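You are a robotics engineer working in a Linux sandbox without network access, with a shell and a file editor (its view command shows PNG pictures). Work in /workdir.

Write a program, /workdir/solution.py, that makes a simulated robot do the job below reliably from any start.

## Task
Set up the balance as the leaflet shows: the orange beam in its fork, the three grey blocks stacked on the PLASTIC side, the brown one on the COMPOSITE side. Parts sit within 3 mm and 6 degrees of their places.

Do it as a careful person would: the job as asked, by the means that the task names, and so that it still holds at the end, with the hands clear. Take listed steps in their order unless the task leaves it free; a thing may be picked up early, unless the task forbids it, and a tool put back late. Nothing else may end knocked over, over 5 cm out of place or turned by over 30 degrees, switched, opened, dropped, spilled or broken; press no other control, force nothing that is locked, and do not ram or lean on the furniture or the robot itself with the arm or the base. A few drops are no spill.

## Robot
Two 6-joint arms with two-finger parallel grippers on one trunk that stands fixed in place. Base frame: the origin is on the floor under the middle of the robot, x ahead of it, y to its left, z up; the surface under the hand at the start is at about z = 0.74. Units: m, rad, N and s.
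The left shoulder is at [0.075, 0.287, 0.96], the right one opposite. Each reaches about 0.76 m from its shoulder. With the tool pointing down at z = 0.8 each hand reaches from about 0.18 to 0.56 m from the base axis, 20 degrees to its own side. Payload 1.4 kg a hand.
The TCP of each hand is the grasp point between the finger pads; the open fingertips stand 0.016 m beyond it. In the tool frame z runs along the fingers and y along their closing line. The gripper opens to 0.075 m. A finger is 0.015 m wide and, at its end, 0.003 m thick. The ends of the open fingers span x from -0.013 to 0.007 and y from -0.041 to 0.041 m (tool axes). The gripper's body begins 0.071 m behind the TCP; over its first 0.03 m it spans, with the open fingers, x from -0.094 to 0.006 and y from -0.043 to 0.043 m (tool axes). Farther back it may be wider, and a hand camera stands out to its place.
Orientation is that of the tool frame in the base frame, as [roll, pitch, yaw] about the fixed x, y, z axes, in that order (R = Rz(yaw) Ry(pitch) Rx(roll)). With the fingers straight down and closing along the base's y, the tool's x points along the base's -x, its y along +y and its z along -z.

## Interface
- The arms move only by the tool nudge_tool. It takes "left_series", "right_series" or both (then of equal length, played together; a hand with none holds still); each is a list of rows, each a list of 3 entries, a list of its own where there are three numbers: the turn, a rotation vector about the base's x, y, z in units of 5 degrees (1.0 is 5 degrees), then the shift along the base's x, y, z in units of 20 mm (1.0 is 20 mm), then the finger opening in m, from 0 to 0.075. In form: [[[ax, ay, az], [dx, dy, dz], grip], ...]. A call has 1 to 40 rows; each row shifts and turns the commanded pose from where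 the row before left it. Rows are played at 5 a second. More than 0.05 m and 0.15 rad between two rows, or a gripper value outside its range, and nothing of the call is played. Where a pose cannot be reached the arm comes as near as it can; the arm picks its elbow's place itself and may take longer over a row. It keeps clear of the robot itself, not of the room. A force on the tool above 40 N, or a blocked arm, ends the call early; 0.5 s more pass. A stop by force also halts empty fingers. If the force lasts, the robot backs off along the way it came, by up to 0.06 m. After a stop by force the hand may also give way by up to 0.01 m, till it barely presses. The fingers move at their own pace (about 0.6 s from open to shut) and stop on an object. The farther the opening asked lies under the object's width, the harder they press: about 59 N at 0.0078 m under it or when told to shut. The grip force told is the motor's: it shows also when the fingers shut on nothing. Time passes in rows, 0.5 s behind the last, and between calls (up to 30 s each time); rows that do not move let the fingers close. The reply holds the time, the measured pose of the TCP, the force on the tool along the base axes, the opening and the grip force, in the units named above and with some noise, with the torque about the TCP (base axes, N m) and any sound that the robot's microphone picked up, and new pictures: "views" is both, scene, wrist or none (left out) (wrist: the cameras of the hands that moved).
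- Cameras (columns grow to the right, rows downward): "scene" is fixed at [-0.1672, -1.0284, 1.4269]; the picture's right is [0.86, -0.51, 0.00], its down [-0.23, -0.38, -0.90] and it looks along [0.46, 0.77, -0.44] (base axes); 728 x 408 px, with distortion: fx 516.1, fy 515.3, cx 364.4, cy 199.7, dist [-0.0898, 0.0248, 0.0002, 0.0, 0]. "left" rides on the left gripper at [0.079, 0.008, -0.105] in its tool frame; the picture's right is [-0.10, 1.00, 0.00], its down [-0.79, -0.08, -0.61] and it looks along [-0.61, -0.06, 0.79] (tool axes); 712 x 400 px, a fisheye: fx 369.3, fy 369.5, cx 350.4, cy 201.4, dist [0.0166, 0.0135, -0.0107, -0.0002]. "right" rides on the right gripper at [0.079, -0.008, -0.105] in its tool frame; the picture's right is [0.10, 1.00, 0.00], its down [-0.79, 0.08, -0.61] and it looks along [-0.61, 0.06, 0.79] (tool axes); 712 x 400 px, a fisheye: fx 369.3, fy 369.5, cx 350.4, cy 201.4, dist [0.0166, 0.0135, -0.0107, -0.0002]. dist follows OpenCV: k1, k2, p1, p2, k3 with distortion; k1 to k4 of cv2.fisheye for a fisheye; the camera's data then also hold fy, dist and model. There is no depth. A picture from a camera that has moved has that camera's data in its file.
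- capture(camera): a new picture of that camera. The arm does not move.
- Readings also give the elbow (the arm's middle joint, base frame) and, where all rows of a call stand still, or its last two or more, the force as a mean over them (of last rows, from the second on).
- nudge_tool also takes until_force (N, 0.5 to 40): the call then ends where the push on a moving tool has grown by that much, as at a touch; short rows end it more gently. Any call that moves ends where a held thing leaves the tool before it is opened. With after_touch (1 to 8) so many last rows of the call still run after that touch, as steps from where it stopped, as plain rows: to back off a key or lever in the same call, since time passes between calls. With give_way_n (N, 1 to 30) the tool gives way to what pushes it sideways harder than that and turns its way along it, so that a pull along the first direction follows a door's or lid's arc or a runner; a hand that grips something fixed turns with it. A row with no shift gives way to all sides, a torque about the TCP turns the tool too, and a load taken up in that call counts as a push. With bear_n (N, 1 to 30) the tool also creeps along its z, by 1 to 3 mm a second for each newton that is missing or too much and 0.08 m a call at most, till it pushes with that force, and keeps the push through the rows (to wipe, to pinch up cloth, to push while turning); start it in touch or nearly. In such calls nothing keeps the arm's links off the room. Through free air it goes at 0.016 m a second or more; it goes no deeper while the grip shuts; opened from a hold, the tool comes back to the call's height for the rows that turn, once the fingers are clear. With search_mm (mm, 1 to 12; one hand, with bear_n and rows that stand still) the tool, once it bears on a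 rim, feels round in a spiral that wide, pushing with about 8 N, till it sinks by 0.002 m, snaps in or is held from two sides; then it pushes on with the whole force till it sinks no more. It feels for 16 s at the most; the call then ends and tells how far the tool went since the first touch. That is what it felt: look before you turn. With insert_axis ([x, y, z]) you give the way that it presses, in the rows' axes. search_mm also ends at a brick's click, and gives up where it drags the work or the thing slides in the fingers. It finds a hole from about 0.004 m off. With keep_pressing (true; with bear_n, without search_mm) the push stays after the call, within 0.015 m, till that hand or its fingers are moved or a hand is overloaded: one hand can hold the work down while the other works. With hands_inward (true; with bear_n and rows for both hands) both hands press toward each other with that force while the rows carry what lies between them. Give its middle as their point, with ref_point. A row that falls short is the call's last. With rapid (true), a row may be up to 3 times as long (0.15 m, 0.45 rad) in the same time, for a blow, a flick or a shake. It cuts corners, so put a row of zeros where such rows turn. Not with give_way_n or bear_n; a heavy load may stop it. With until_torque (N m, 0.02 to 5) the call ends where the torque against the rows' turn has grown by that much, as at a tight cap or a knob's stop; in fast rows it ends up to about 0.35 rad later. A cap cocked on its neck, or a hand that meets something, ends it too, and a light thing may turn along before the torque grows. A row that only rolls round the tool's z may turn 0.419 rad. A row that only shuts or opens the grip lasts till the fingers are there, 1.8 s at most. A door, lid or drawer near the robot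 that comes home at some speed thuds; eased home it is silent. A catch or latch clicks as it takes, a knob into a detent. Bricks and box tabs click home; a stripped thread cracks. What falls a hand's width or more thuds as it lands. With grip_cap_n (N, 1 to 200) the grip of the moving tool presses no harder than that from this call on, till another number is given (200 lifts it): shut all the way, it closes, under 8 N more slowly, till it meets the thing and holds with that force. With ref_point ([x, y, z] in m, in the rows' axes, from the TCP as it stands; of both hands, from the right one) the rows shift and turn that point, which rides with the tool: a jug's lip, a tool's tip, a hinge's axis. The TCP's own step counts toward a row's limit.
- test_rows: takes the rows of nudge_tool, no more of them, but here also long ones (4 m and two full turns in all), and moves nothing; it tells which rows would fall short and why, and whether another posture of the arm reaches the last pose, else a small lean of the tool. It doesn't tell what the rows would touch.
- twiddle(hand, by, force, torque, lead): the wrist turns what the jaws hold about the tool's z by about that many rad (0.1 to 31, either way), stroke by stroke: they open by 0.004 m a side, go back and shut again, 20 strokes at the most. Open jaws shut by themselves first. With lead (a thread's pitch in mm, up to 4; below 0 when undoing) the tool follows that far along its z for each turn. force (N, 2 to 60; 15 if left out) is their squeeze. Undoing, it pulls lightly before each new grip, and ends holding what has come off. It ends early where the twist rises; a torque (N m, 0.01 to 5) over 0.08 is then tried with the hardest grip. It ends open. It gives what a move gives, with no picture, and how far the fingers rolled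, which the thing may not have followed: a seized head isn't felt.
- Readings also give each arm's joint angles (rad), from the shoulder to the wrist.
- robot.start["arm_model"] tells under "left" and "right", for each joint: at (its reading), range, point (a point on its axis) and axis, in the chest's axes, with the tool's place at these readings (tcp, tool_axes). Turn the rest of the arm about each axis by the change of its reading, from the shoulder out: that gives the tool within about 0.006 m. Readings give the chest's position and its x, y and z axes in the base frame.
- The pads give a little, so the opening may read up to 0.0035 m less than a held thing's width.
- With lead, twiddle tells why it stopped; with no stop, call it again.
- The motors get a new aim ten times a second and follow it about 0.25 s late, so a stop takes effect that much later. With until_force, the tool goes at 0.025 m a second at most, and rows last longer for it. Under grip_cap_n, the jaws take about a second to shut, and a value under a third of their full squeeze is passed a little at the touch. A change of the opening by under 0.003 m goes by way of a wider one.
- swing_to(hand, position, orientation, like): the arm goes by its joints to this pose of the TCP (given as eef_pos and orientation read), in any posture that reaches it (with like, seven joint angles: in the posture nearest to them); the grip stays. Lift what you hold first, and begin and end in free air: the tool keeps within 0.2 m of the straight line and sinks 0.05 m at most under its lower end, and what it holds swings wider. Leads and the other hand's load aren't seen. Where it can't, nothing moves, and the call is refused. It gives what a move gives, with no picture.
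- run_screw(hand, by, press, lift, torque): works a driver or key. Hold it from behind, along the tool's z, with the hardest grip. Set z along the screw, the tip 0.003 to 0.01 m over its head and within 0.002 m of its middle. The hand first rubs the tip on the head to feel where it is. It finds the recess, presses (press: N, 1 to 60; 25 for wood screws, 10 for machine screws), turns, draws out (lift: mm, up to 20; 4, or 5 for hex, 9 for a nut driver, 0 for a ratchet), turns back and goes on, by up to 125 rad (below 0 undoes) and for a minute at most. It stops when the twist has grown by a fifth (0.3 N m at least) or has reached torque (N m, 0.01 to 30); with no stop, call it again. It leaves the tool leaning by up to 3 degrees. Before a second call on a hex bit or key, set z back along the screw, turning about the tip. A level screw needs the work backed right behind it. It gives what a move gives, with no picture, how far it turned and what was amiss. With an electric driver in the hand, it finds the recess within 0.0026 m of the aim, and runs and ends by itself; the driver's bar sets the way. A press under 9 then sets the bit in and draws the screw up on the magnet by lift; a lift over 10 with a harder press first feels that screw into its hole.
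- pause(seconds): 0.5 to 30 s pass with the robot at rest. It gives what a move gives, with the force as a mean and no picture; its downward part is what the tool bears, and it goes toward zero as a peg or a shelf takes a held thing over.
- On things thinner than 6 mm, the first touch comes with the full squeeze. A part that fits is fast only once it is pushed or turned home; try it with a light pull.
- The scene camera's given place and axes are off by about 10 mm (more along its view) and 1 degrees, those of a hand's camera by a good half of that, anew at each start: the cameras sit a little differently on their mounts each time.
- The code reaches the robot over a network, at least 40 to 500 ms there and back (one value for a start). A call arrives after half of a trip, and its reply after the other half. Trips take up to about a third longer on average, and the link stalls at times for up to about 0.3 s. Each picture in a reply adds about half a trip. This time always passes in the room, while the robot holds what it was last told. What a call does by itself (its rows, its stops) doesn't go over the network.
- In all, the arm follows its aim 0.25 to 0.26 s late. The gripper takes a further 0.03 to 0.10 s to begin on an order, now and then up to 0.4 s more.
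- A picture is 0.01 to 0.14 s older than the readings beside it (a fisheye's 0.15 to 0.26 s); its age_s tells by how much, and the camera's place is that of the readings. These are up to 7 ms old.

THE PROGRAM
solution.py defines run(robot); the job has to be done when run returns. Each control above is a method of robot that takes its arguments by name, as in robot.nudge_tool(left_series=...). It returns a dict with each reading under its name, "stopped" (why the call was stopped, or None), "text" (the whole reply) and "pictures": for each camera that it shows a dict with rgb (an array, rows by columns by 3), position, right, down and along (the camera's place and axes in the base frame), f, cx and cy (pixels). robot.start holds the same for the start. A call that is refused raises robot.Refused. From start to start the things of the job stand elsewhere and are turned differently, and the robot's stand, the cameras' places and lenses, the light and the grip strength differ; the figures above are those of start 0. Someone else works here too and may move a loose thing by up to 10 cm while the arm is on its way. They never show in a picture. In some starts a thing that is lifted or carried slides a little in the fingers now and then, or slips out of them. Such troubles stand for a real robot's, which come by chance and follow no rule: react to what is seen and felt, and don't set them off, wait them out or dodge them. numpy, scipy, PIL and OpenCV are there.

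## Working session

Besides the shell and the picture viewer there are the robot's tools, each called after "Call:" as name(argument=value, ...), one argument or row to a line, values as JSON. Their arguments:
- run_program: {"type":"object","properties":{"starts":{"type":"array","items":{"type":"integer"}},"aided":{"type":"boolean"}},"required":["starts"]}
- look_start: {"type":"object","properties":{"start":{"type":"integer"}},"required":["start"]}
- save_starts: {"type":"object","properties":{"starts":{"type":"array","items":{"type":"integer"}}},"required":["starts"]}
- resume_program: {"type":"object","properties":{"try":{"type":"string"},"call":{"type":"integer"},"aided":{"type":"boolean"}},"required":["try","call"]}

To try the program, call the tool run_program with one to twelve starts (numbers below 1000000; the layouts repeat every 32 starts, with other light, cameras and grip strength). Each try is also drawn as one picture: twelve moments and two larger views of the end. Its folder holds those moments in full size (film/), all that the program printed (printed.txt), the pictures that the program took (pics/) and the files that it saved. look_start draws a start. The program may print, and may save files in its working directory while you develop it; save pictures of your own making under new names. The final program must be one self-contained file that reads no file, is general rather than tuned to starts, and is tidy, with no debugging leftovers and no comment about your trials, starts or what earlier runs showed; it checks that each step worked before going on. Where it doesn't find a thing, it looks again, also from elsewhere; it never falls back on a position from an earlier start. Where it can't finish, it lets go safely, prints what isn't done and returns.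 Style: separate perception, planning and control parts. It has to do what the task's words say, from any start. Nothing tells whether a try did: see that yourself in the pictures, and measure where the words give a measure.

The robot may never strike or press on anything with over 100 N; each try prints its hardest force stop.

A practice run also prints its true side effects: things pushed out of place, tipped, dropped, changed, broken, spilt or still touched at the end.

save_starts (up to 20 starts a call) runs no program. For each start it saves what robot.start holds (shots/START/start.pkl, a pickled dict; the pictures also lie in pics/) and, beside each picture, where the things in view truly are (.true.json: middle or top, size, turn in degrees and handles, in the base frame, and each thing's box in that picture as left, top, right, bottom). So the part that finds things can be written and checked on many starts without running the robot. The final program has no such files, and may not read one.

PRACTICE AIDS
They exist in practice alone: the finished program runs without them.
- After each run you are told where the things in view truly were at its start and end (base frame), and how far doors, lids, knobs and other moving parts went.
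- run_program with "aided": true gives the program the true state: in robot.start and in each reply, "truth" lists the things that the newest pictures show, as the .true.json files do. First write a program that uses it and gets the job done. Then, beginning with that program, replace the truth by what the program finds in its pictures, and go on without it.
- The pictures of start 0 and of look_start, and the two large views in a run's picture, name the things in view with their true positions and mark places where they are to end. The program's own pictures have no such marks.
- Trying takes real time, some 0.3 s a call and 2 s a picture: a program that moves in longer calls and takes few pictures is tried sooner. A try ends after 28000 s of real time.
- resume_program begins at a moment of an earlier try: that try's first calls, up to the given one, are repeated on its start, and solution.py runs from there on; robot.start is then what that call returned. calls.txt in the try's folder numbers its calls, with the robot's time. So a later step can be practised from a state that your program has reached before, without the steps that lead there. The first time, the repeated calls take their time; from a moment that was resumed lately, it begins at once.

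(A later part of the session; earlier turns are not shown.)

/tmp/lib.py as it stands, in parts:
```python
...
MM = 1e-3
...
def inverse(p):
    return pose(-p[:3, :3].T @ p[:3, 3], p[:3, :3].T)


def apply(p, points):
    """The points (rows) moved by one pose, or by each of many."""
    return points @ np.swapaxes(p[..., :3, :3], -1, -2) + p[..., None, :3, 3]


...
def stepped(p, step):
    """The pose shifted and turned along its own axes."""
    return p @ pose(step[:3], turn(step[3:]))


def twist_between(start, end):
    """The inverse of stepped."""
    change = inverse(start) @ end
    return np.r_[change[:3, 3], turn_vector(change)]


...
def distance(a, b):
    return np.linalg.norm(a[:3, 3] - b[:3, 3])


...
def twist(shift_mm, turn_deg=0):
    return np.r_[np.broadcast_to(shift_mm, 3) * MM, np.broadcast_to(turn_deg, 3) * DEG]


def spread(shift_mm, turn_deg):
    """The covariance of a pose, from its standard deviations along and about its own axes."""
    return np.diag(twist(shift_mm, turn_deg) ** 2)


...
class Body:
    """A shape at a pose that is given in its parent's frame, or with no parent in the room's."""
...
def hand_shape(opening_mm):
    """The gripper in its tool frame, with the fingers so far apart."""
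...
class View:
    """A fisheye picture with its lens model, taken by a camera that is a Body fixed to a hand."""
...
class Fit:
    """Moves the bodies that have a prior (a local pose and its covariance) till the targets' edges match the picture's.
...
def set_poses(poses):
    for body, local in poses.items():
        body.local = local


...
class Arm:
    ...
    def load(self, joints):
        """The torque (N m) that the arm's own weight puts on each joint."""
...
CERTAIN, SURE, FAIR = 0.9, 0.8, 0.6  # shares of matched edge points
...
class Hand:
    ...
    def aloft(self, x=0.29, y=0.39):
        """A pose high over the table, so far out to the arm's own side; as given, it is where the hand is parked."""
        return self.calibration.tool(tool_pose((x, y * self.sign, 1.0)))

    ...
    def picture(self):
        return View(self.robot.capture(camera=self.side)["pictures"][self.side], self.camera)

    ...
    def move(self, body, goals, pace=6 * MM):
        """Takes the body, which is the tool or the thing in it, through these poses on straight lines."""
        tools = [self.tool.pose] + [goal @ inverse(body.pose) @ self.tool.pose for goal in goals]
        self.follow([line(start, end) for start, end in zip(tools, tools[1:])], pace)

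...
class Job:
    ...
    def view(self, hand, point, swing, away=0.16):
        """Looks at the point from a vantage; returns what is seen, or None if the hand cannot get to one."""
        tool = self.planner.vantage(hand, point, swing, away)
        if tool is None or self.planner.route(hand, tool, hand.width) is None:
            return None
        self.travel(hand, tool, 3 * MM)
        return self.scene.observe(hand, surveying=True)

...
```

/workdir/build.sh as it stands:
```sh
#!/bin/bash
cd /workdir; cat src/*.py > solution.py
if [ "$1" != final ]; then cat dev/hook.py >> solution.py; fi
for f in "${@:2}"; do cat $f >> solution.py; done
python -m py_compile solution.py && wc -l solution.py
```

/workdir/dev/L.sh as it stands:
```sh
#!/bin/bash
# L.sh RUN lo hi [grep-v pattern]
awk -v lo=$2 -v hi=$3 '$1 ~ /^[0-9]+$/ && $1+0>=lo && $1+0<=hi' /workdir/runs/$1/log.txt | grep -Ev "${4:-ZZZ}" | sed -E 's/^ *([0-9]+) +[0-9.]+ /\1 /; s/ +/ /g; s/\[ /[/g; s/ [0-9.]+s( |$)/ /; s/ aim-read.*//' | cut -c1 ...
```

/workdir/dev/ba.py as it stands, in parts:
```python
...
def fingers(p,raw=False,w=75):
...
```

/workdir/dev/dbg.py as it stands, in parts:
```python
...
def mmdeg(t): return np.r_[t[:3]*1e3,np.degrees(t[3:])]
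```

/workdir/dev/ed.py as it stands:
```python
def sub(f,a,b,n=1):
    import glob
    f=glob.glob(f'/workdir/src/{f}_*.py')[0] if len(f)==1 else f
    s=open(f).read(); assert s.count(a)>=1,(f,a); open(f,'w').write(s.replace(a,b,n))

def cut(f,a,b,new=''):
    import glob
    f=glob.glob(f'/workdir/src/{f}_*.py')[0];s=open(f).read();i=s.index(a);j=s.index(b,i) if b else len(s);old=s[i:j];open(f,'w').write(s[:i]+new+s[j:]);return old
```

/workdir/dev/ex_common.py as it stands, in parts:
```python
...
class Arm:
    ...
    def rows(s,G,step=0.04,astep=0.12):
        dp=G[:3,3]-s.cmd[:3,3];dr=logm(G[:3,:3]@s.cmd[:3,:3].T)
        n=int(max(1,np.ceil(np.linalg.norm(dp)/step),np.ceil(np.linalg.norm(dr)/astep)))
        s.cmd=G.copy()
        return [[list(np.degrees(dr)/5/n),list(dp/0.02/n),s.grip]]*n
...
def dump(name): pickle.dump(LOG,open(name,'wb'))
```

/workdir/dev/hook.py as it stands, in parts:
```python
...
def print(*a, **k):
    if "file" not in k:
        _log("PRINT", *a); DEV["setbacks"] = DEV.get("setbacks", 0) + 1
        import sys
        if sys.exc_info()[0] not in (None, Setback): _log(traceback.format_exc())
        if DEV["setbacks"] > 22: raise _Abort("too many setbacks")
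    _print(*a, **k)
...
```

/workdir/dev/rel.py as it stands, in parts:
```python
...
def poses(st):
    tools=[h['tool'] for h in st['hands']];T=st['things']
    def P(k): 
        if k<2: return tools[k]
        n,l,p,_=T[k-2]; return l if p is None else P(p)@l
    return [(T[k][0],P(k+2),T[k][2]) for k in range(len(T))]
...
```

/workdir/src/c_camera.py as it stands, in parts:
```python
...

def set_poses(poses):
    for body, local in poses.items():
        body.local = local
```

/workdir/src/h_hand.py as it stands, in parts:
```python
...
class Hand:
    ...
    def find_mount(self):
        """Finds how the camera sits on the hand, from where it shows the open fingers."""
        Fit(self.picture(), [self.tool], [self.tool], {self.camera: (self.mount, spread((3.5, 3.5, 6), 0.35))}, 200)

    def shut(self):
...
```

View /tmp/a.png

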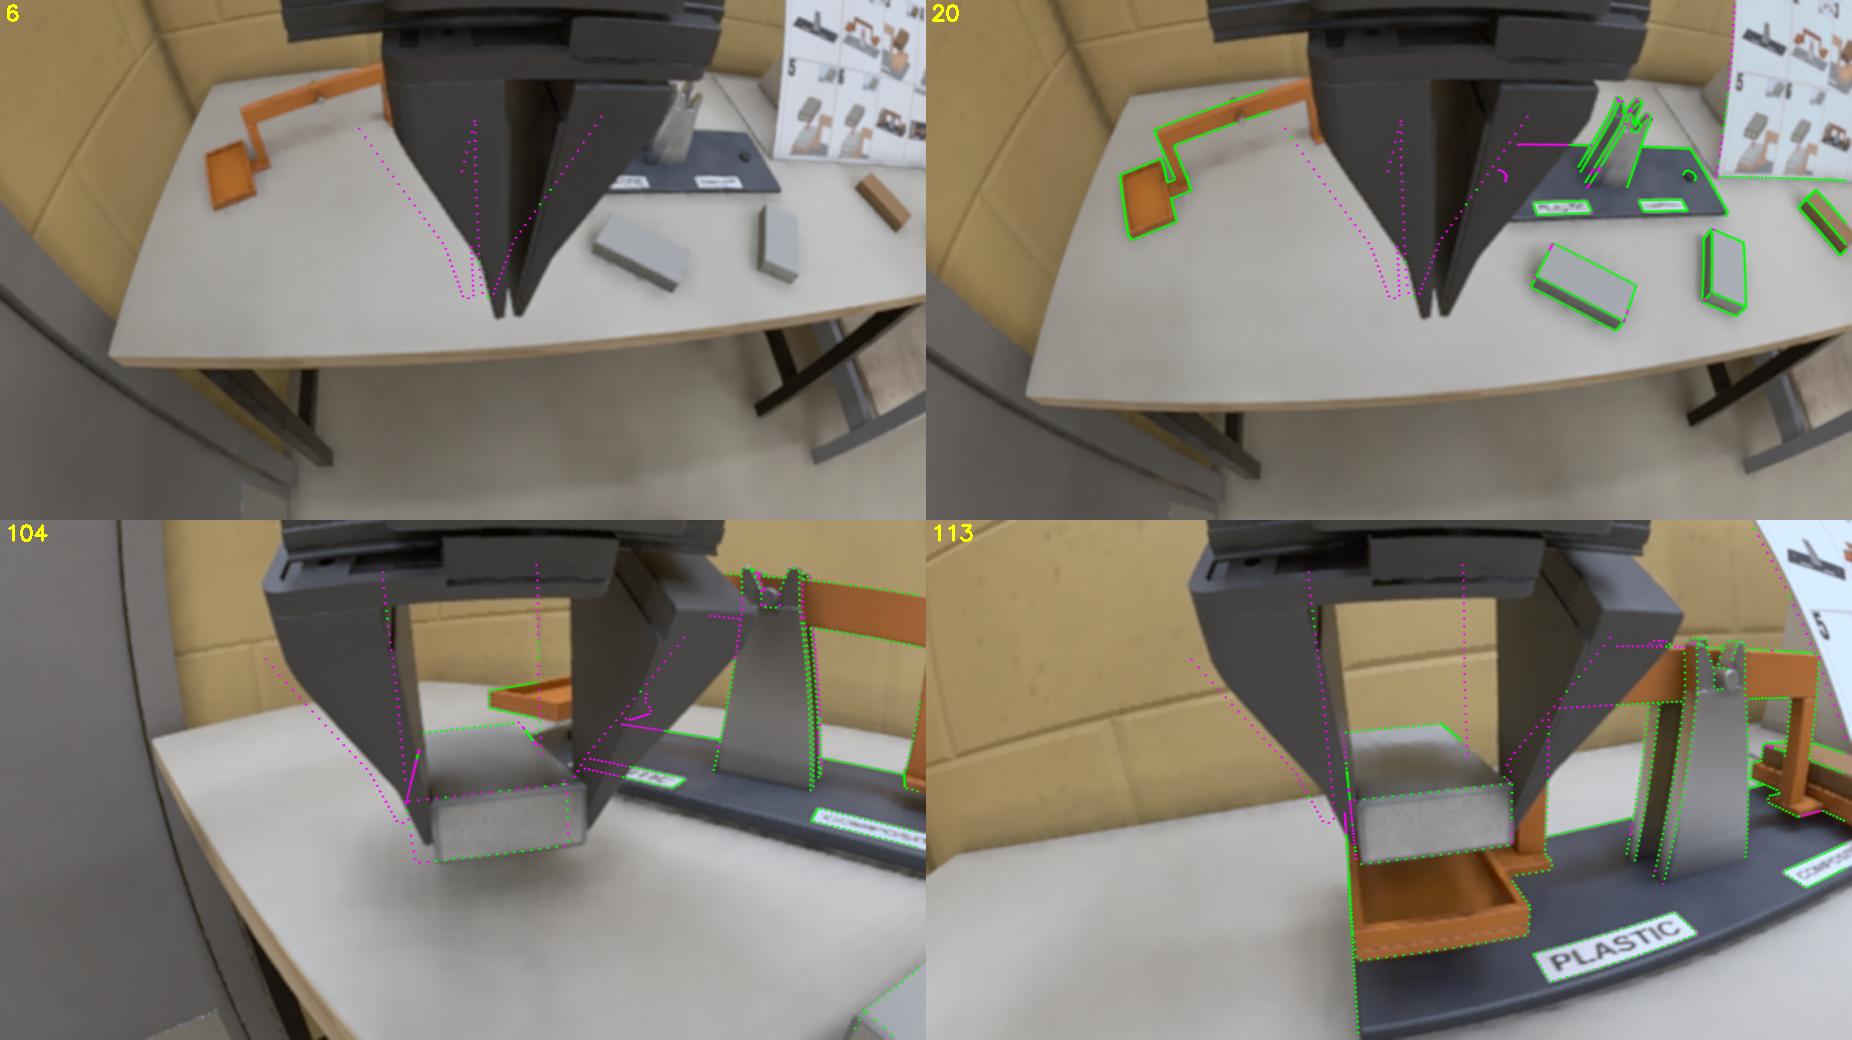

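```bash
cd /workdir/dev; export OMP_NUM_THREADS=1; ls ../runs/031_start1015/pics | head -12; head -8 ../runs/031_start1015/calls.txt; cat ../runs/031_start1015/pics/$(ls ../runs/031_start1015/pics | grep json | sed -n 4p); cat > mnt.py <<'E'
from rel import *
import json
from PIL import Image
def cases(g):
    for r in sorted(glob.glob('/workdir/runs/'+g)):
        if not os.path.exists(r+'/dev.pkl'): continue
        d=pickle.load(open(r+'/dev.pkl','rb'));O=d['obs']
        fs=sorted((f for f in glob.glob(r+'/pics/*.png') if '/000_' not in f),key=lambda f:int(f.split('/')[-1].split('_')[0]))
        for k,side in enumerate(('left','right')):
            if side not in fs[k]: continue
            pic=dict(d['start']['pictures'][side],rgb=np.array(Image.open(fs[k]).convert('RGB')))
            w=d['calls'][k][2][side+'_width'];h=O[-1]['after']['hands'][k]
            yield r.split('/')[-1],side,pic,w,h['mount'],h['cam']
def setup(pic,w,mount):
    tool=Body(hand_shape(round(w/MM)),np.eye(4),name='hand');cam=Body(None,mount,tool);return tool,cam,View(pic,cam)
if __name__=='__main__':
    C=list(cases('0[23]*'))+list(cases('01[6-9]*'));pickle.dump(C,open('/tmp/mounts.pkl','wb'));rows=[]
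    for name,side,pic,w,mount,was in C:
        tool,cam,v=setup(pic,w,mount);t=time.time()
        f=Fit(v,[tool],[tool],{cam:(mount,spread((3.5,3.5,6),.35))},200)
        rows.append((f.match[tool],name,side,f.seen[tool],mmdeg(twist_between(mount,cam.local)).round(1),time.time()-t))
    rows.sort(key=lambda r:r[0]);print(len(rows),np.percentile([r[0] for r in rows],[1,5,25,50,75]).round(2))
    for r in rows[:14]: print('%.2f'%r[0],*r[1:5],'%.2f'%r[5])
E
python mnt.py
```

```text
000_left.json
000_left.png
000_right.json
000_right.png
000_scene.json
000_scene.png
002_left.json
002_left.png
005_right.json
005_right.png
007_left.json
007_left.png
1 2.2 s nudge_tool
2 2.4 s capture
3 6.6 s nudge_tool
4 6.7 s capture
5 8.4 s nudge_tool
6 8.6 s capture
7 13.2 s nudge_tool
8 13.3 s capture
{"position": [0.2097, 0.3978, 1.1038], "right": [0.1028, 0.9947, -0.0052], "down": [0.789, -0.0784, 0.6095], "along": [0.6058, -0.0667, -0.7928], "f": 369.3, "cx": 350.4, "cy": 201.4, "fy": 369.5, "dist": [0.0166, 0.0135, -0.0107, -0.0002], "model": "fisheye", "age_s": 0.191}288 [0.6 0.8 0.9 0.9 1. ]
0.26 031_start1015 left 120 [ 3.  -3.2 -8.6  0.1  0.  -0.1] 0.05
0.53 027_start198 right 120 [-6.9 -2.6 -3.3  0.3  0.2  0.4] 0.05
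0.55 026_start163 left 123 [ 0.9  4.5 19.3  0.7 -0.  -0.1] 0.07
0.56 027_start186 left 120 [ 4.9  4.   2.1 -0.4  0.3 -0.2] 0.06
0.66 025_start140 right 120 [  1.5  -3.7 -12.1  -0.1   0.1  -0. ] 0.06
0.68 023_start76 right 122 [ 0.1 -5.  -7.6  0.1  0.3  0.2] 0.06
0.69 021_start61 right 122 [-4.4 -1.1  3.6 -0.3 -0.   0.5] 0.06
0.69 022_start76 right 122 [ 0.2 -5.  -7.6  0.1  0.3  0.2] 0.07
0.72 018_start23 right 120 [ 0.4 -2.6 -4.8 -0.4  0.1  0.8] 0.05
0.72 028_start192 right 122 [-6.7 -4.   0.9  0.1  0.   0.1] 0.05
0.73 031_start1047 right 118 [ 1.9  2.2 -1.7 -0.1  0.2 -0.1] 0.05
0.74 028_start183 right 122 [-1.  -1.8  1.  -0.3  0.2  0.2] 0.05
0.74 019_start23 right 120 [ 0.5 -2.6 -4.8 -0.4  0.   0.8] 0.05
0.75 026_start160 right 120 [-5.3  1.3  2.7  0.6 -0.2  0.5] 0.07
```

```bash
cd /workdir/dev; export OMP_NUM_THREADS=1; cat > mnt2.py <<'E'
from mnt import *
import itertools
C=pickle.load(open('/tmp/mounts.pkl','rb'));S=spread((3.5,3.5,6),.35)
def multi(v,tool,cam,mount):
    fits=[]
    for shift in itertools.product((0,-9,9),(0,-9,9),(0,-14,14)):
        cam.local=stepped(mount,twist(shift))
        Fit(v,[tool],[tool],{cam:(cam.local,S)},100)
        fits.append(Fit(v,[tool],[tool],{cam:(mount,S)}))
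    f=max(fits,key=lambda f:f.merit);set_poses(f.poses);return f,fits
if __name__=='__main__':
  rows=[]
  for name,side,pic,w,mount,was in C[int(sys.argv[1])::2]:
    tool,cam,v=setup(pic,w,mount)
    f=Fit(v,[tool],[tool],{cam:(mount,S)},200);a=cam.local;t=time.time()
    g,fits=multi(v,tool,cam,mount)
    same=sum(distance(x.poses[cam],cam.local)<1.2e-3 for x in fits)
    rows.append((distance(a,cam.local)*1e3,name,side,f.match[tool],g.match[tool],mmdeg(twist_between(mount,a)).round(1),mmdeg(twist_between(mount,cam.local)).round(1),same,time.time()-t,cam.local))
  pickle.dump(rows,open(f'/tmp/m{sys.argv[1]}.pkl','wb'))
E
python mnt2.py 0 & python mnt2.py 1; wait; python - <<'E'
import pickle,numpy as np
np.set_printoptions(precision=1,suppress=True,linewidth=200)
R=pickle.load(open('/tmp/m0.pkl','rb'))+pickle.load(open('/tmp/m1.pkl','rb'))
R.sort(key=lambda r:-r[0])
for r in R[:14]: print('%.1f'%r[0],r[1],r[2],'%.2f %.2f'%r[3:5],r[5],r[6],r[7])
print(np.percentile([r[0] for r in R],[50,75,90,95]),np.mean([r[8] for r in R]))
R.sort(key=lambda r:r[4]);print()
for r in R[:10]: print('%.1f'%r[0],r[1],r[2],'%.2f %.2f'%r[3:5],r[5],r[6],r[7])
E
```

```text
13.1 031_start1015 left 0.26 0.97 [ 3.  -3.2 -8.6  0.1  0.  -0.1] [12.1  1.8 -0.5 -0.1 -0.1 -0.2] 8
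10.6 027_start186 left 0.56 0.97 [ 4.9  4.   2.1 -0.4  0.3 -0.2] [ 7.1  2.6 12.4 -0.2  0.3 -0.1] 7
5.8 027_start198 right 0.53 0.89 [-6.9 -2.6 -3.3  0.3  0.2  0.4] [-8.7 -2.6 -8.8  0.1  0.2  0.4] 11
4.4 026_start163 left 0.55 0.96 [ 0.9  4.5 19.3  0.7 -0.  -0.1] [ 1.1  8.8 18.3 -0.2  0.1 -0.1] 4
0.3 024_start85 right 0.88 0.89 [ -1.2   2.7 -10.7  -0.1   0.4  -0. ] [ -0.9   3.  -10.7  -0.    0.3  -0.1] 13
0.1 028_start197 right 0.94 0.95 [-0.8 -4.3 11.3  0.3  0.4  0.1] [-0.7 -4.2 11.3  0.3  0.3  0.1] 10
0.1 021_start33 right 0.90 0.89 [-0.   0.6  3.1 -0.   0.4  0.3] [ 0.   0.5  3.1 -0.   0.4  0.3] 13
0.1 019_start5 right 0.92 0.93 [6.5 2.  1.5 0.  0.2 0.3] [6.5 2.1 1.5 0.1 0.2 0.3] 14
0.1 028_start187 right 0.90 0.91 [ 2.3  0.  -0.8  0.2  0.2 -0.1] [ 2.4  0.1 -0.8  0.2  0.2 -0.1] 14
0.1 021_start35 left 0.98 0.97 [ -1.6 -10.4  -9.4   0.1   0.3   0.2] [ -1.6 -10.4  -9.3   0.1   0.3   0.2] 8
0.1 020_start47 left 0.97 0.98 [-0.3  0.2  2.3  0.2  0.2  0.3] [-0.3  0.2  2.2  0.1  0.2  0.3] 15
0.1 031_start23 right 0.76 0.75 [ 0.5 -2.6 -4.8 -0.4  0.   0.8] [ 0.5 -2.6 -4.9 -0.4  0.   0.8] 7
0.1 020_start43 right 0.90 0.90 [-6.2 -5.1  0.7 -0.4  0.2 -0.1] [-6.3 -5.1  0.7 -0.4  0.2 -0.1] 14
0.1 017_start2 right 0.91 0.92 [-6.1 -3.2 -2.  -0.   0.4  0.5] [-6.1 -3.1 -2.  -0.   0.4  0.5] 13
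[0. 0. 0. 0.] 1.107838465107812

0.0 025_start140 right 0.66 0.66 [  1.5  -3.7 -12.1  -0.1   0.1  -0. ] [  1.5  -3.7 -12.1  -0.1   0.1  -0. ] 6
0.0 023_start76 right 0.68 0.68 [ 0.1 -5.  -7.6  0.1  0.3  0.2] [ 0.1 -5.  -7.6  0.1  0.3  0.2] 5
0.0 022_start76 right 0.69 0.69 [ 0.2 -5.  -7.6  0.1  0.3  0.2] [ 0.2 -5.  -7.6  0.1  0.3  0.2] 6
0.0 021_start61 right 0.69 0.69 [-4.4 -1.1  3.6 -0.3 -0.   0.5] [-4.4 -1.1  3.6 -0.3 -0.   0.5] 8
0.0 028_start192 right 0.72 0.72 [-6.7 -4.   0.9  0.1  0.   0.1] [-6.7 -4.   0.9  0.1  0.   0.1] 8
0.0 018_start23 right 0.72 0.72 [ 0.4 -2.6 -4.8 -0.4  0.1  0.8] [ 0.4 -2.6 -4.8 -0.4  0.1  0.8] 7
0.0 031_start1047 right 0.73 0.73 [ 1.9  2.2 -1.7 -0.1  0.2 -0.1] [ 1.9  2.2 -1.7 -0.1  0.1 -0.1] 11
0.0 028_start183 right 0.74 0.74 [-1.  -1.8  1.  -0.3  0.2  0.2] [-1.  -1.9  1.  -0.3  0.2  0.2] 8
0.0 019_start23 right 0.74 0.74 [ 0.5 -2.6 -4.8 -0.4  0.   0.8] [ 0.5 -2.6 -4.8 -0.4  0.   0.8] 7
0.1 031_start23 right 0.76 0.75 [ 0.5 -2.6 -4.8 -0.4  0.   0.8] [ 0.5 -2.6 -4.9 -0.4  0.   0.8] 7
```

```bash
cd /workdir/dev; export OMP_NUM_THREADS=1; cat > mnt3.py <<'E'
from mnt2 import *
rows=[];cache={}
for name,side,pic,w,mount,was in C[int(sys.argv[1])::2]:
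    tool,cam,v=setup(pic,w,mount);g,_=multi(v,tool,cam,mount);a=cam.local;ma=g.match[tool]
    st=pickle.load(open(f'/workdir/runs/{name}/dev.pkl','rb'))['start']
    p=st['pictures'][side]
    tool,cam,v=setup(p,st[side+'_width'],mount);h,_=multi(v,tool,cam,mount)
    tip=np.array([[0,0,0.],[0,0,.02]])
    d=(apply(inverse(a),tip)-apply(inverse(cam.local),tip))[0]*1e3
    rows.append((np.linalg.norm(d),name,side,ma,h.match[tool],mmdeg(twist_between(a,cam.local)),d))
pickle.dump(rows,open(f'/tmp/n{sys.argv[1]}.pkl','wb'))
E
python mnt3.py 0 & python mnt3.py 1; wait; python - <<'E'
import pickle,numpy as np
np.set_printoptions(precision=1,suppress=True,linewidth=200)
R=pickle.load(open('/tmp/n0.pkl','rb'))+pickle.load(open('/tmp/n1.pkl','rb'))
R.sort(key=lambda r:-r[0])
for r in R[:10]: print('%.1f'%r[0],r[1],r[2],'%.2f %.2f'%r[3:5],r[5],r[6])
print(np.percentile([r[0] for r in R],[50,75,90,95]).tolist(),np.percentile([r[4] for r in R],[0,1,5,25,50]).tolist())
R.sort(key=lambda r:r[3]);print()
for r in R[:8]: print('%.1f'%r[0],r[1],r[2],'%.2f %.2f'%r[3:5],r[5],r[6])
E
```

```text
0.6 020_start51 right 0.86 0.78 [ 0.1 -0.1 -0.6 -0.1 -0.1 -0. ] [-0.1  0.3 -0.5]
0.5 023_start79 right 0.86 0.68 [ 0.   0.4 -0.5  0.1 -0.1 -0. ] [-0.1  0.1 -0.5]
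0.5 016_start3 right 0.93 0.87 [-0.3 -0.2  0.4 -0.   0.1 -0.1] [-0.1 -0.1  0.4]
0.5 025_start143 right 0.86 0.76 [-0.  -0.3  0.4 -0.1  0.1  0.1] [ 0.1 -0.1  0.4]
0.5 017_start3 right 0.93 0.87 [-0.3 -0.2  0.4 -0.   0.1 -0.1] [-0.2 -0.1  0.4]
0.4 024_start106 right 0.88 0.85 [-0.4 -0.1  0.4  0.   0.2 -0.1] [-0.  -0.1  0.4]
0.4 031_start1047 right 0.73 0.96 [ 0.  -0.1  0.4 -0.   0.   0. ] [ 0.1 -0.1  0.4]
0.4 016_start0 right 0.78 0.92 [-0.2  0.2 -0.3  0.1  0.  -0.1] [-0.2  0.1 -0.3]
0.4 022_start64 right 0.77 0.92 [-0.4  0.3 -0.3  0.1  0.1 -0.2] [-0.2  0.  -0.3]
0.3 020_start54 right 0.90 0.94 [-0.5 -0.8  0.3 -0.3  0.2 -0. ] [-0.1 -0.2  0.3]
[0.07944627714339719, 0.13563590926082764, 0.23297999566032013, 0.3060749147244241] [0.6810344827586207, 0.7311666666666666, 0.8067914213624895, 0.9109267583289264, 0.9508196721311475]

0.1 025_start140 right 0.66 0.97 [-0.3  0.3 -0.1  0.1  0.1 -0. ] [-0.1 -0.  -0.1]
0.2 023_start76 right 0.68 0.86 [ 0.1  0.   0.2  0.  -0.   0.1] [ 0.  -0.1  0.2]
0.2 022_start76 right 0.69 0.86 [ 0.1  0.   0.2  0.1 -0.   0. ] [ 0.  -0.1  0.2]
0.1 021_start61 right 0.69 0.95 [-0.  -0.1  0.1 -0.1  0.  -0. ] [-0.   0.   0.1]
0.1 028_start192 right 0.72 0.96 [-0.3  0.   0.1  0.   0.1 -0.1] [-0.  -0.   0.1]
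0.0 018_start23 right 0.72 0.95 [-0.2 -0.1  0.  -0.   0.1 -0. ] [-0.  0.  0.]
0.4 031_start1047 right 0.73 0.96 [ 0.  -0.1  0.4 -0.   0.   0. ] [ 0.1 -0.1  0.4]
0.1 028_start183 right 0.74 0.96 [ 0.  0. -0. -0. -0.  0.] [ 0.  0. -0.]
```

```bash
cd /workdir; python - <<'E'
import sys; sys.path.insert(0,'/workdir/dev')
from ed import *
sub('c','''def set_poses(poses):
    for body, local in poses.items():
        body.local = local
''','''def set_poses(poses):
    for body, local in poses.items():
        body.local = local


def fit_mount(view, tool, told):
    """Moves the camera, from the pose on the tool that is told, to where it shows the fingers; returns their match."""
    camera, play, fits = view.camera, spread((3.5, 3.5, 6), 0.35), []
    for shift in itertools.product((0, -9, 9), (0, -9, 9), (0, -14, 14)):
        camera.local = stepped(told, twist(shift))
        Fit(view, [tool], [tool], {camera: (camera.local, play)}, 100)
        fits.append(Fit(view, [tool], [tool], {camera: (told, play)}))
    fit = max(fits, key=lambda fit: fit.merit)
    set_poses(fit.poses)
    return fit.match[tool]
''')
sub('h','''        """Finds how the camera sits on the hand, from where it shows the open fingers."""
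        Fit(self.picture(), [self.tool], [self.tool], {self.camera: (self.mount, spread((3.5, 3.5, 6), 0.35))}, 200)
''','''        """Finds how the camera sits on the hand, by the open fingers; if these show badly, before another backdrop."""
        if fit_mount(self.picture(), self.tool, self.mount) < FAIR:
            self.move(self.tool, [self.aloft(0.36, 0.2)], 0.022)
            fit_mount(self.picture(), self.tool, self.mount)
            self.move(self.tool, [self.aloft()], 0.022)
''')
E
./build.sh dev; cat src/*.py | awk 'length>120'; dev/L.sh 031_start215 36 131 "route|move|align True" | cut -c1-190
```

```text
2046 solution.py
36 look l [-0.9 -1.8 3.7 -0.1 0.3 0.9] st:0.94/283 be:0.95/75 inhand [-0.3 -0.3 0.6 -0.1 0.3 -0.3]
38 look l [-0.5 1.5 1.1 -0.1 0.2 0.1] st:0.95/286 be:0.85/75 inhand [-0.3 -0.2 0.5 -0. 0.4 -0.3]
40 look l [-0.4 -0.1 0.3 0. -0. -0. ] st:0.97/247 be:0.84/76 inhand [-0.2 -0.2 0.4 -0.1 0.6 -0.2]
42 look l [0.1 0.3 0.3 0. 0. 0. ] st:0.97/207 be:0.97/70 inhand [0.1 0.2 -0.2 0.1 1.1 -0.1]
44 look l [0.3 -1.1 -0.1 -0. 0. -0. ] st:0.98/210 be:1.00/73 inhand [0.5 0.4 -0.8 0. 1.4 -0.2]
46 look l [0.2 -0.3 -0.3 0.1 -0.1 0.1] st:0.97/207 be:0.95/79 inhand [0.6 0.4 -1.1 0.1 1.8 -0.2]
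50 look l [-0.3 0.3 0.1 -0.1 0. -0. ] st:1.00/201 be:0.97/67 inhand [0.6 0.4 -1.2 0.1 2. -0.2]
52 look l [-0.5 1.5 0.2 -0.1 -0. -0.2] st:0.99/203 be:0.97/66 inhand [0.6 0.4 -1.3 0.2 2.1 -0.1]
54 look l [-0. 0.1 -0. 0.1 -0.1 0.1] st:1.00/203 be:1.00/63 inhand [0.6 0.5 -1.4 0.1 2.2 -0.1]
54 release left beam stand 
55 let_go 49.6 
57 look l [0.9 -1.6 0.1 -0.1 0.1 0.1] st:0.97/187 gr:1.00/41 be:1.00/106 | beam [0.9 1.9 -0.3 -0. 0. -0.3]
57 inspect beam
60 look l [1.9 0.7 -2.4 0.3 0.3 0. ] st:0.90/363 gr:1.00/83 be:0.99/379 br:1.00/160 | beam [-0.3 -2.9 0.5 0.2 -0.1 1.2]
60 review 0 placed be[-0.3 -2.9 0.5 0.2 -0.1 1.2] 
60 fetch the beam in its fork
60 choose_pick left beam at [629.9 97. 838.5] grasp 3 turned 0 
63 look l [-0.4 -1.2 0.9 0.3 -0.1 -0.1] st:0.93/405 be:0.99/384 | beam [-0. -2.7 0.2 0.1 -0.1 1.3]
65 look l [-1.2 0.1 -0.9 -0.1 -0.1 -0. ] st:0.96/428 be:1.00/343 | beam [-0. -2.7 0.2 -0.1 -0. 1.4]
68 look l [-0. 0.3 0.2 0.1 0. 0.1] st:0.98/317 gr:1.00/34 be:1.00/285 | beam [-0. -2.6 -0.1 0.1 -0.1 1.2]
68 take left beam 
69 shut 52.3 
71 look l [1.7 0.1 1.3 -0.2 0.1 -0. ] st:0.97/479 be:1.00/282 inhand [-1.2 0.1 0.2 -0.1 0. -0.3]
71 deliver left the beam in its fork
74 look l [-1.2 -0.4 -1.2 -0.1 -0. 0.1] st:0.97/504 be:1.00/282 inhand [-1.2 0.1 0.2 -0.1 0. -0.3]
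76 look l [-0.1 0.2 0.3 0.1 -0.1 0. ] st:0.97/485 be:0.99/282 inhand [-1.2 0.1 0.3 -0.1 -0. -0.3]
78 look l [-0.2 -0.2 -0.1 0.1 0. 0. ] st:0.99/377 be:0.99/269 inhand [-1.2 0.1 0.2 -0.1 0. -0.3]
82 look l [1.1 0.4 0.9 -0.1 0.1 -0.1] st:0.99/345 be:0.99/256 inhand [-1.4 0.1 0.4 -0.1 -0.3 -0.2]
86 look l [-0.4 0.1 -0.4 -0.1 -0. 0.1] st:0.99/349 be:1.00/258 inhand [-1.3 0.1 0.4 -0.1 -0.3 -0.2]
90 look l [0.5 -0.1 0.3 0.1 0.1 -0. ] st:0.98/348 be:1.00/257 inhand [-1.4 0.1 0.4 -0.1 -0.5 -0.2]
93 look l [0.1 0.2 0. -0. -0. -0. ] st:0.98/345 be:1.00/258 inhand [-1.4 0.1 0.4 -0.1 -0.4 -0.2]
93 release left beam stand 
94 let_go 70.6 
96 look l [-0.8 -0.2 -0.3 0.1 -0.2 0. ] st:0.98/431 be:0.99/338 | beam [-0.3 -0.5 0.2 -0.1 -0. -0. ]
96 inspect beam
99 look l [0.5 1.1 -2. -0.2 -0.1 0.1] st:0.89/366 gr:1.00/77 be:0.99/388 br:1.00/160 | beam [-0.6 -0.9 0.6 0.2 -0.1 -0.1]
99 review 0 placed be[-0.6 -0.9 0.6 0.2 -0.1 -0.1] 
99 fetch the beam in its fork
99 choose_pick left beam at [631.9 97.2 838.6] grasp 3 turned 0 
102 look l [0.3 -1.2 1.9 0.3 0.1 -0.1] st:0.96/406 be:0.98/387 | beam [-0.4 -0.7 0.2 0.1 -0.1 -0.1]
105 look l [-1.2 -0. -1. -0.1 -0.1 -0. ] st:0.97/432 be:1.00/343 | beam [-0.3 -0.6 0.3 -0.1 -0. 0. ]
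108 look l [-0.4 -0.2 0.2 -0.1 0.2 0. ] st:0.99/318 gr:1.00/31 be:1.00/286 | beam [-0.3 -0.4 -0. 0. -0.1 -0. ]
108 take left beam 
109 shut 52.7 
111 look l [2.1 0.5 1.4 -0.1 0. 0. ] st:0.98/498 be:0.98/283 inhand [0.1 0.2 -0.5 0.3 0.1 -0. ]
111 deliver left the beam in its fork
113 look l [0.1 -0.1 -0.2 0. 0.1 0.1] st:0.98/504 be:0.98/283 inhand [0.2 0.2 -0.5 0.4 0.2 -0. ]
116 look l [-1.6 -0.1 -0.8 0.1 -0.1 0. ] st:0.98/486 be:0.98/283 inhand [0.1 0.2 -0.5 0.4 0.2 -0. ]
121 look l [0.7 -0. 0.4 0. 0. -0. ] st:0.98/381 be:0.99/269 inhand [0.1 0.2 -0.6 0.4 0.2 -0. ]
124 look l [-0.6 -0.1 -0.6 -0.1 -0. 0. ] st:0.97/352 be:1.00/258 inhand [0. 0.2 -0.4 0.3 -0.1 0. ]
124 release left beam stand 
125 let_go 70.5 
127 look l [0.5 0.4 0.5 0.1 -0.1 -0.1] st:0.97/432 be:0.99/345 | beam [-0.1 0.2 0.2 -0.1 0.1 0.1]
127 inspect beam
130 look l [-0.2 0.6 -2. -0.2 0. 0.1] st:0.88/364 gr:0.99/75 be:0.99/389 br:1.00/160 | beam [-0.3 -0.1 0.6 0.1 0.1 0. ]
130 review 1 placed be[-0.3 -0.1 0.6 0.1 0.1 0. ] 
130 fetch the brown block on the COMPOSITE tray
130 choose_pick right brown at [544.8 -258.5 750. ] grasp 1 turned 0 
```

```bash
cd /workdir; cat dev/tr.py; python dev/tr.py 031_start215 55 300 beam | awk 'NR==1 || substr($0,6)!=p {print} {p=substr($0,6)}' | head -40
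```

```text
import pickle,sys
d=pickle.load(open(f'/workdir/runs/{sys.argv[1]}/dev.pkl','rb'))
lo,hi=int(sys.argv[2]),int(sys.argv[3])
for o in d['obs']:
    if lo<=o['n']<=hi and o['truth']:
        print(o['n'],' | '.join(f"{t['name'][:14]} {[round(1e3*x) for x in t.get('centre',t.get('top',[]))]} {t.get('yaw')} {t.get('tilt')}" for t in o['truth'] if any(k in t['name'] for k in (sys.argv[4:] or ['']))))
57 orange beam [625, 140, 807] -89.0 0
71 orange beam [624, 140, 837] -89.0 0
74 orange beam [625, 141, 844] -90.0 1
76 orange beam [628, 140, 836] -90.0 1
78 orange beam [627, 139, 816] -90.0 1
82 orange beam [628, 140, 808] -90.0 1
86 orange beam [626, 140, 808] -90.0 0
90 orange beam [628, 140, 809] -90.0 0
93 orange beam [627, 140, 808] -90.0 0
96 orange beam [627, 140, 807] -90.0 0
102 orange beam [627, 140, 807] -90.0 0
111 orange beam [627, 140, 840] -90.0 0
113 orange beam [628, 140, 843] -90.0 0
116 orange beam [626, 140, 835] -90.0 1
121 orange beam [629, 140, 817] -90.0 0
124 orange beam [627, 140, 810] -90.0 1
127 orange beam [627, 140, 807] -90.0 0
151 orange beam [627, 141, 808] -89.0 3
153 orange beam [627, 142, 808] -89.0 4
155 orange beam [627, 142, 808] -90.0 4
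189 orange beam [628, 142, 808] -90.0 4
284 orange beam [628, 140, 807] -90.0 0
```

```bash
cd /workdir && cp -r src bak/src_18 && ls && cat build.sh && ./build.sh dev && wc -l solution.py src/*
```

```text
__pycache__
bak
build.sh
dev
pics
runs
shots
solution.py
src
start0
tab.py
#!/bin/bash
cd /workdir; cat src/*.py > solution.py
if [ "$1" != final ]; then cat dev/hook.py >> solution.py; fi
for f in "${@:2}"; do cat $f >> solution.py; done
python -m py_compile solution.py && wc -l solution.py
2046 solution.py
  2046 solution.py
   221 src/a_geometry.py
    67 src/b_shapes.py
   189 src/c_camera.py
   163 src/d_search.py
   123 src/e_arm.py
   272 src/f_scene.py
   375 src/g_plan.py
   176 src/h_hand.py
   371 src/i_job.py
  4003 total
```

Call:
run_program(
  starts=[1015,186,198,163],
  aided=true,
)

```text
start 1015: the program ran to its end; ended at 545 s after 276 calls; force stops 0; side effects: none; picture: runs/032_start1015/film.png
truly, at the start (base frame, m): orange beam middle [0.683, 0.532, 0.781], turned -68.0 degrees; plastic block middle [0.493, 0.032, 0.75], turned -119.0 degrees; plastic block middle [0.485, -0.341, 0.75], turned 29.0 degrees; plastic block middle [0.49, 0.209, 0.75], turned 144.0 degrees; composite block middle [0.554, -0.219, 0.75], turned 113.0 degrees; balance stand middle [0.627, 0.14, 0.796], turned -90.0 degrees
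truly, at the end (base frame, m): orange beam middle [0.627, 0.14, 0.807], turned -91.0 degrees; plastic block middle [0.627, 0.264, 0.8], turned -91.0 degrees; plastic block middle [0.628, 0.265, 0.82], turned -91.0 degrees; plastic block middle [0.628, 0.265, 0.78], turned 90.0 degrees; composite block middle [0.626, 0.015, 0.78], turned 89.0 degrees; vice jaw middle [0.232, -0.63, 0.95], slid to -0.0 (shut 0.0, open 0.08); vice screw bar middle [0.158, -0.63, 0.926], turned to -0.0 degrees (shut 0.0, open 200.0)
truly, parts that move: vice jaw slides from 0 (shut) to 80 (open) mm: -0 at the start, -0 to -0 on the way, -0 at the end; vice screw bar turns from 0 (shut) to 200 (open) degrees: -0 at the start, -0 to -0 on the way, -0 at the end
Setback: the brown is no longer where it was.
Setback: the right arm was stopped (stopped in row 1 (right hand): the held thing left the tool; the commanded pose is now the measured one).
Setback: the left arm was stopped (stopped in row 8 (left hand): the held thing left the tool; the commanded pose is now the measured one).
calls 276 time 545.0 placed 5

start 186: the program ran to its end; ended at 608 s after 289 calls; force stops 0; side effects: none; picture: runs/032_start186/film.png
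truly, at the start (base frame, m): orange beam middle [0.565, 0.295, 0.781], turned -37.0 degrees; plastic block middle [0.528, -0.262, 0.75], turned 97.0 degrees; plastic block middle [0.488, -0.452, 0.75], turned -141.0 degrees; plastic block middle [0.442, 0.075, 0.75], turned -42.0 degrees; composite block middle [0.417, -0.206, 0.75], turned -25.0 degrees; balance stand middle [0.577, -0.01, 0.796], turned -90.0 degrees; balance leaflet middle [0.696, -0.395, 0.873], turned -90.0 degrees
truly, at the end (base frame, m): orange beam middle [0.577, -0.01, 0.807], turned -90.0 degrees; plastic block middle [0.576, 0.115, 0.8], turned 90.0 degrees; plastic block middle [0.578, 0.115, 0.82], turned -90.0 degrees; plastic block middle [0.577, 0.115, 0.78], turned -90.0 degrees; composite block middle [0.576, -0.135, 0.78], turned -90.0 degrees; vice jaw middle [0.182, -0.78, 0.95], slid to -0.0 (shut 0.0, open 0.08); balance leaflet middle [0.696, -0.395, 0.873], turned -90.0 degrees
truly, parts that move: vice jaw slides from 0 (shut) to 80 (open) mm: -0 at the start, -0 to -0 on the way, -0 at the end; vice screw bar turns from 0 (shut) to 200 (open) degrees: -0 at the start, -0 to -0 on the way, -0 at the end
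Setback: the brown is no longer where it was.
Setback: the right arm was stopped (stopped in row 22 (right hand): the held thing left the tool; the commanded pose is now the measured one).
Setback: the left arm was stopped (stopped in row 9 (left hand): the held thing left the tool; the commanded pose is now the measured one).
calls 289 time 607.9 placed 5

start 198: the program ran to its end; ended at 407 s after 208 calls; force stops 0; side effects: none; picture: runs/032_start198/film.png
truly, at the start (base frame, m): orange beam middle [0.605, 0.388, 0.781], turned 143.0 degrees; plastic block middle [0.497, -0.133, 0.75], turned 23.0 degrees; plastic block middle [0.539, -0.429, 0.75], turned 28.0 degrees; plastic block middle [0.478, 0.134, 0.75], turned 169.0 degrees; composite block middle [0.483, -0.011, 0.75], turned 157.0 degrees; vice jaw middle [0.232, -0.73, 0.95], slid to -0.0 (shut 0.0, open 0.08); vice screw bar middle [0.158, -0.73, 0.926], turned to -0.0 degrees (shut 0.0, open 200.0)
truly, at the end (base frame, m): orange beam middle [0.627, 0.04, 0.807], turned 90.0 degrees; plastic block middle [0.627, 0.165, 0.8], turned 91.0 degrees; plastic block middle [0.626, 0.165, 0.82], turned 90.0 degrees; plastic block middle [0.628, 0.165, 0.78], turned -90.0 degrees; composite block middle [0.626, -0.085, 0.78], turned 90.0 degrees; vice jaw middle [0.232, -0.73, 0.95], slid to -0.0 (shut 0.0, open 0.08); vice screw bar middle [0.158, -0.73, 0.926], turned to -0.0 degrees (shut 0.0, open 200.0)
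truly, parts that move: vice jaw slides from 0 (shut) to 80 (open) mm: -0 at the start, -0 to -0 on the way, -0 at the end; vice screw bar turns from 0 (shut) to 200 (open) degrees: -0 at the start, -0 to -0 on the way, -0 at the end
calls 208 time 407.2 placed 5

start 163: the program ran to its end; ended at 351 s after 175 calls; force stops 0; side effects: none; picture: runs/032_start163/film.png
truly, at the start (base frame, m): orange beam middle [0.475, 0.303, 0.781], turned -47.0 degrees; plastic block middle [0.426, -0.354, 0.75], turned 169.0 degrees; plastic block middle [0.327, -0.203, 0.75], turned 133.0 degrees; plastic block middle [0.314, 0.025, 0.75], turned -107.0 degrees; composite block middle [0.373, -0.553, 0.75], turned 81.0 degrees; balance stand middle [0.477, -0.06, 0.796], turned -90.0 degrees; balance leaflet middle [0.596, -0.445, 0.873], turned -90.0 degrees
truly, at the end (base frame, m): orange beam middle [0.477, -0.06, 0.807], turned -90.0 degrees; plastic block middle [0.479, 0.065, 0.801], turned 90.0 degrees; plastic block middle [0.478, 0.065, 0.781], turned 90.0 degrees; plastic block middle [0.478, 0.065, 0.821], turned -91.0 degrees; composite block middle [0.476, -0.185, 0.779], turned 90.0 degrees; balance leaflet middle [0.596, -0.445, 0.873], turned -90.0 degrees
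truly, parts that move: vice jaw slides from 0 (shut) to 80 (open) mm: -0 at the start, -0 to -0 on the way, -0 at the end
calls 175 time 351.3 placed 5
```

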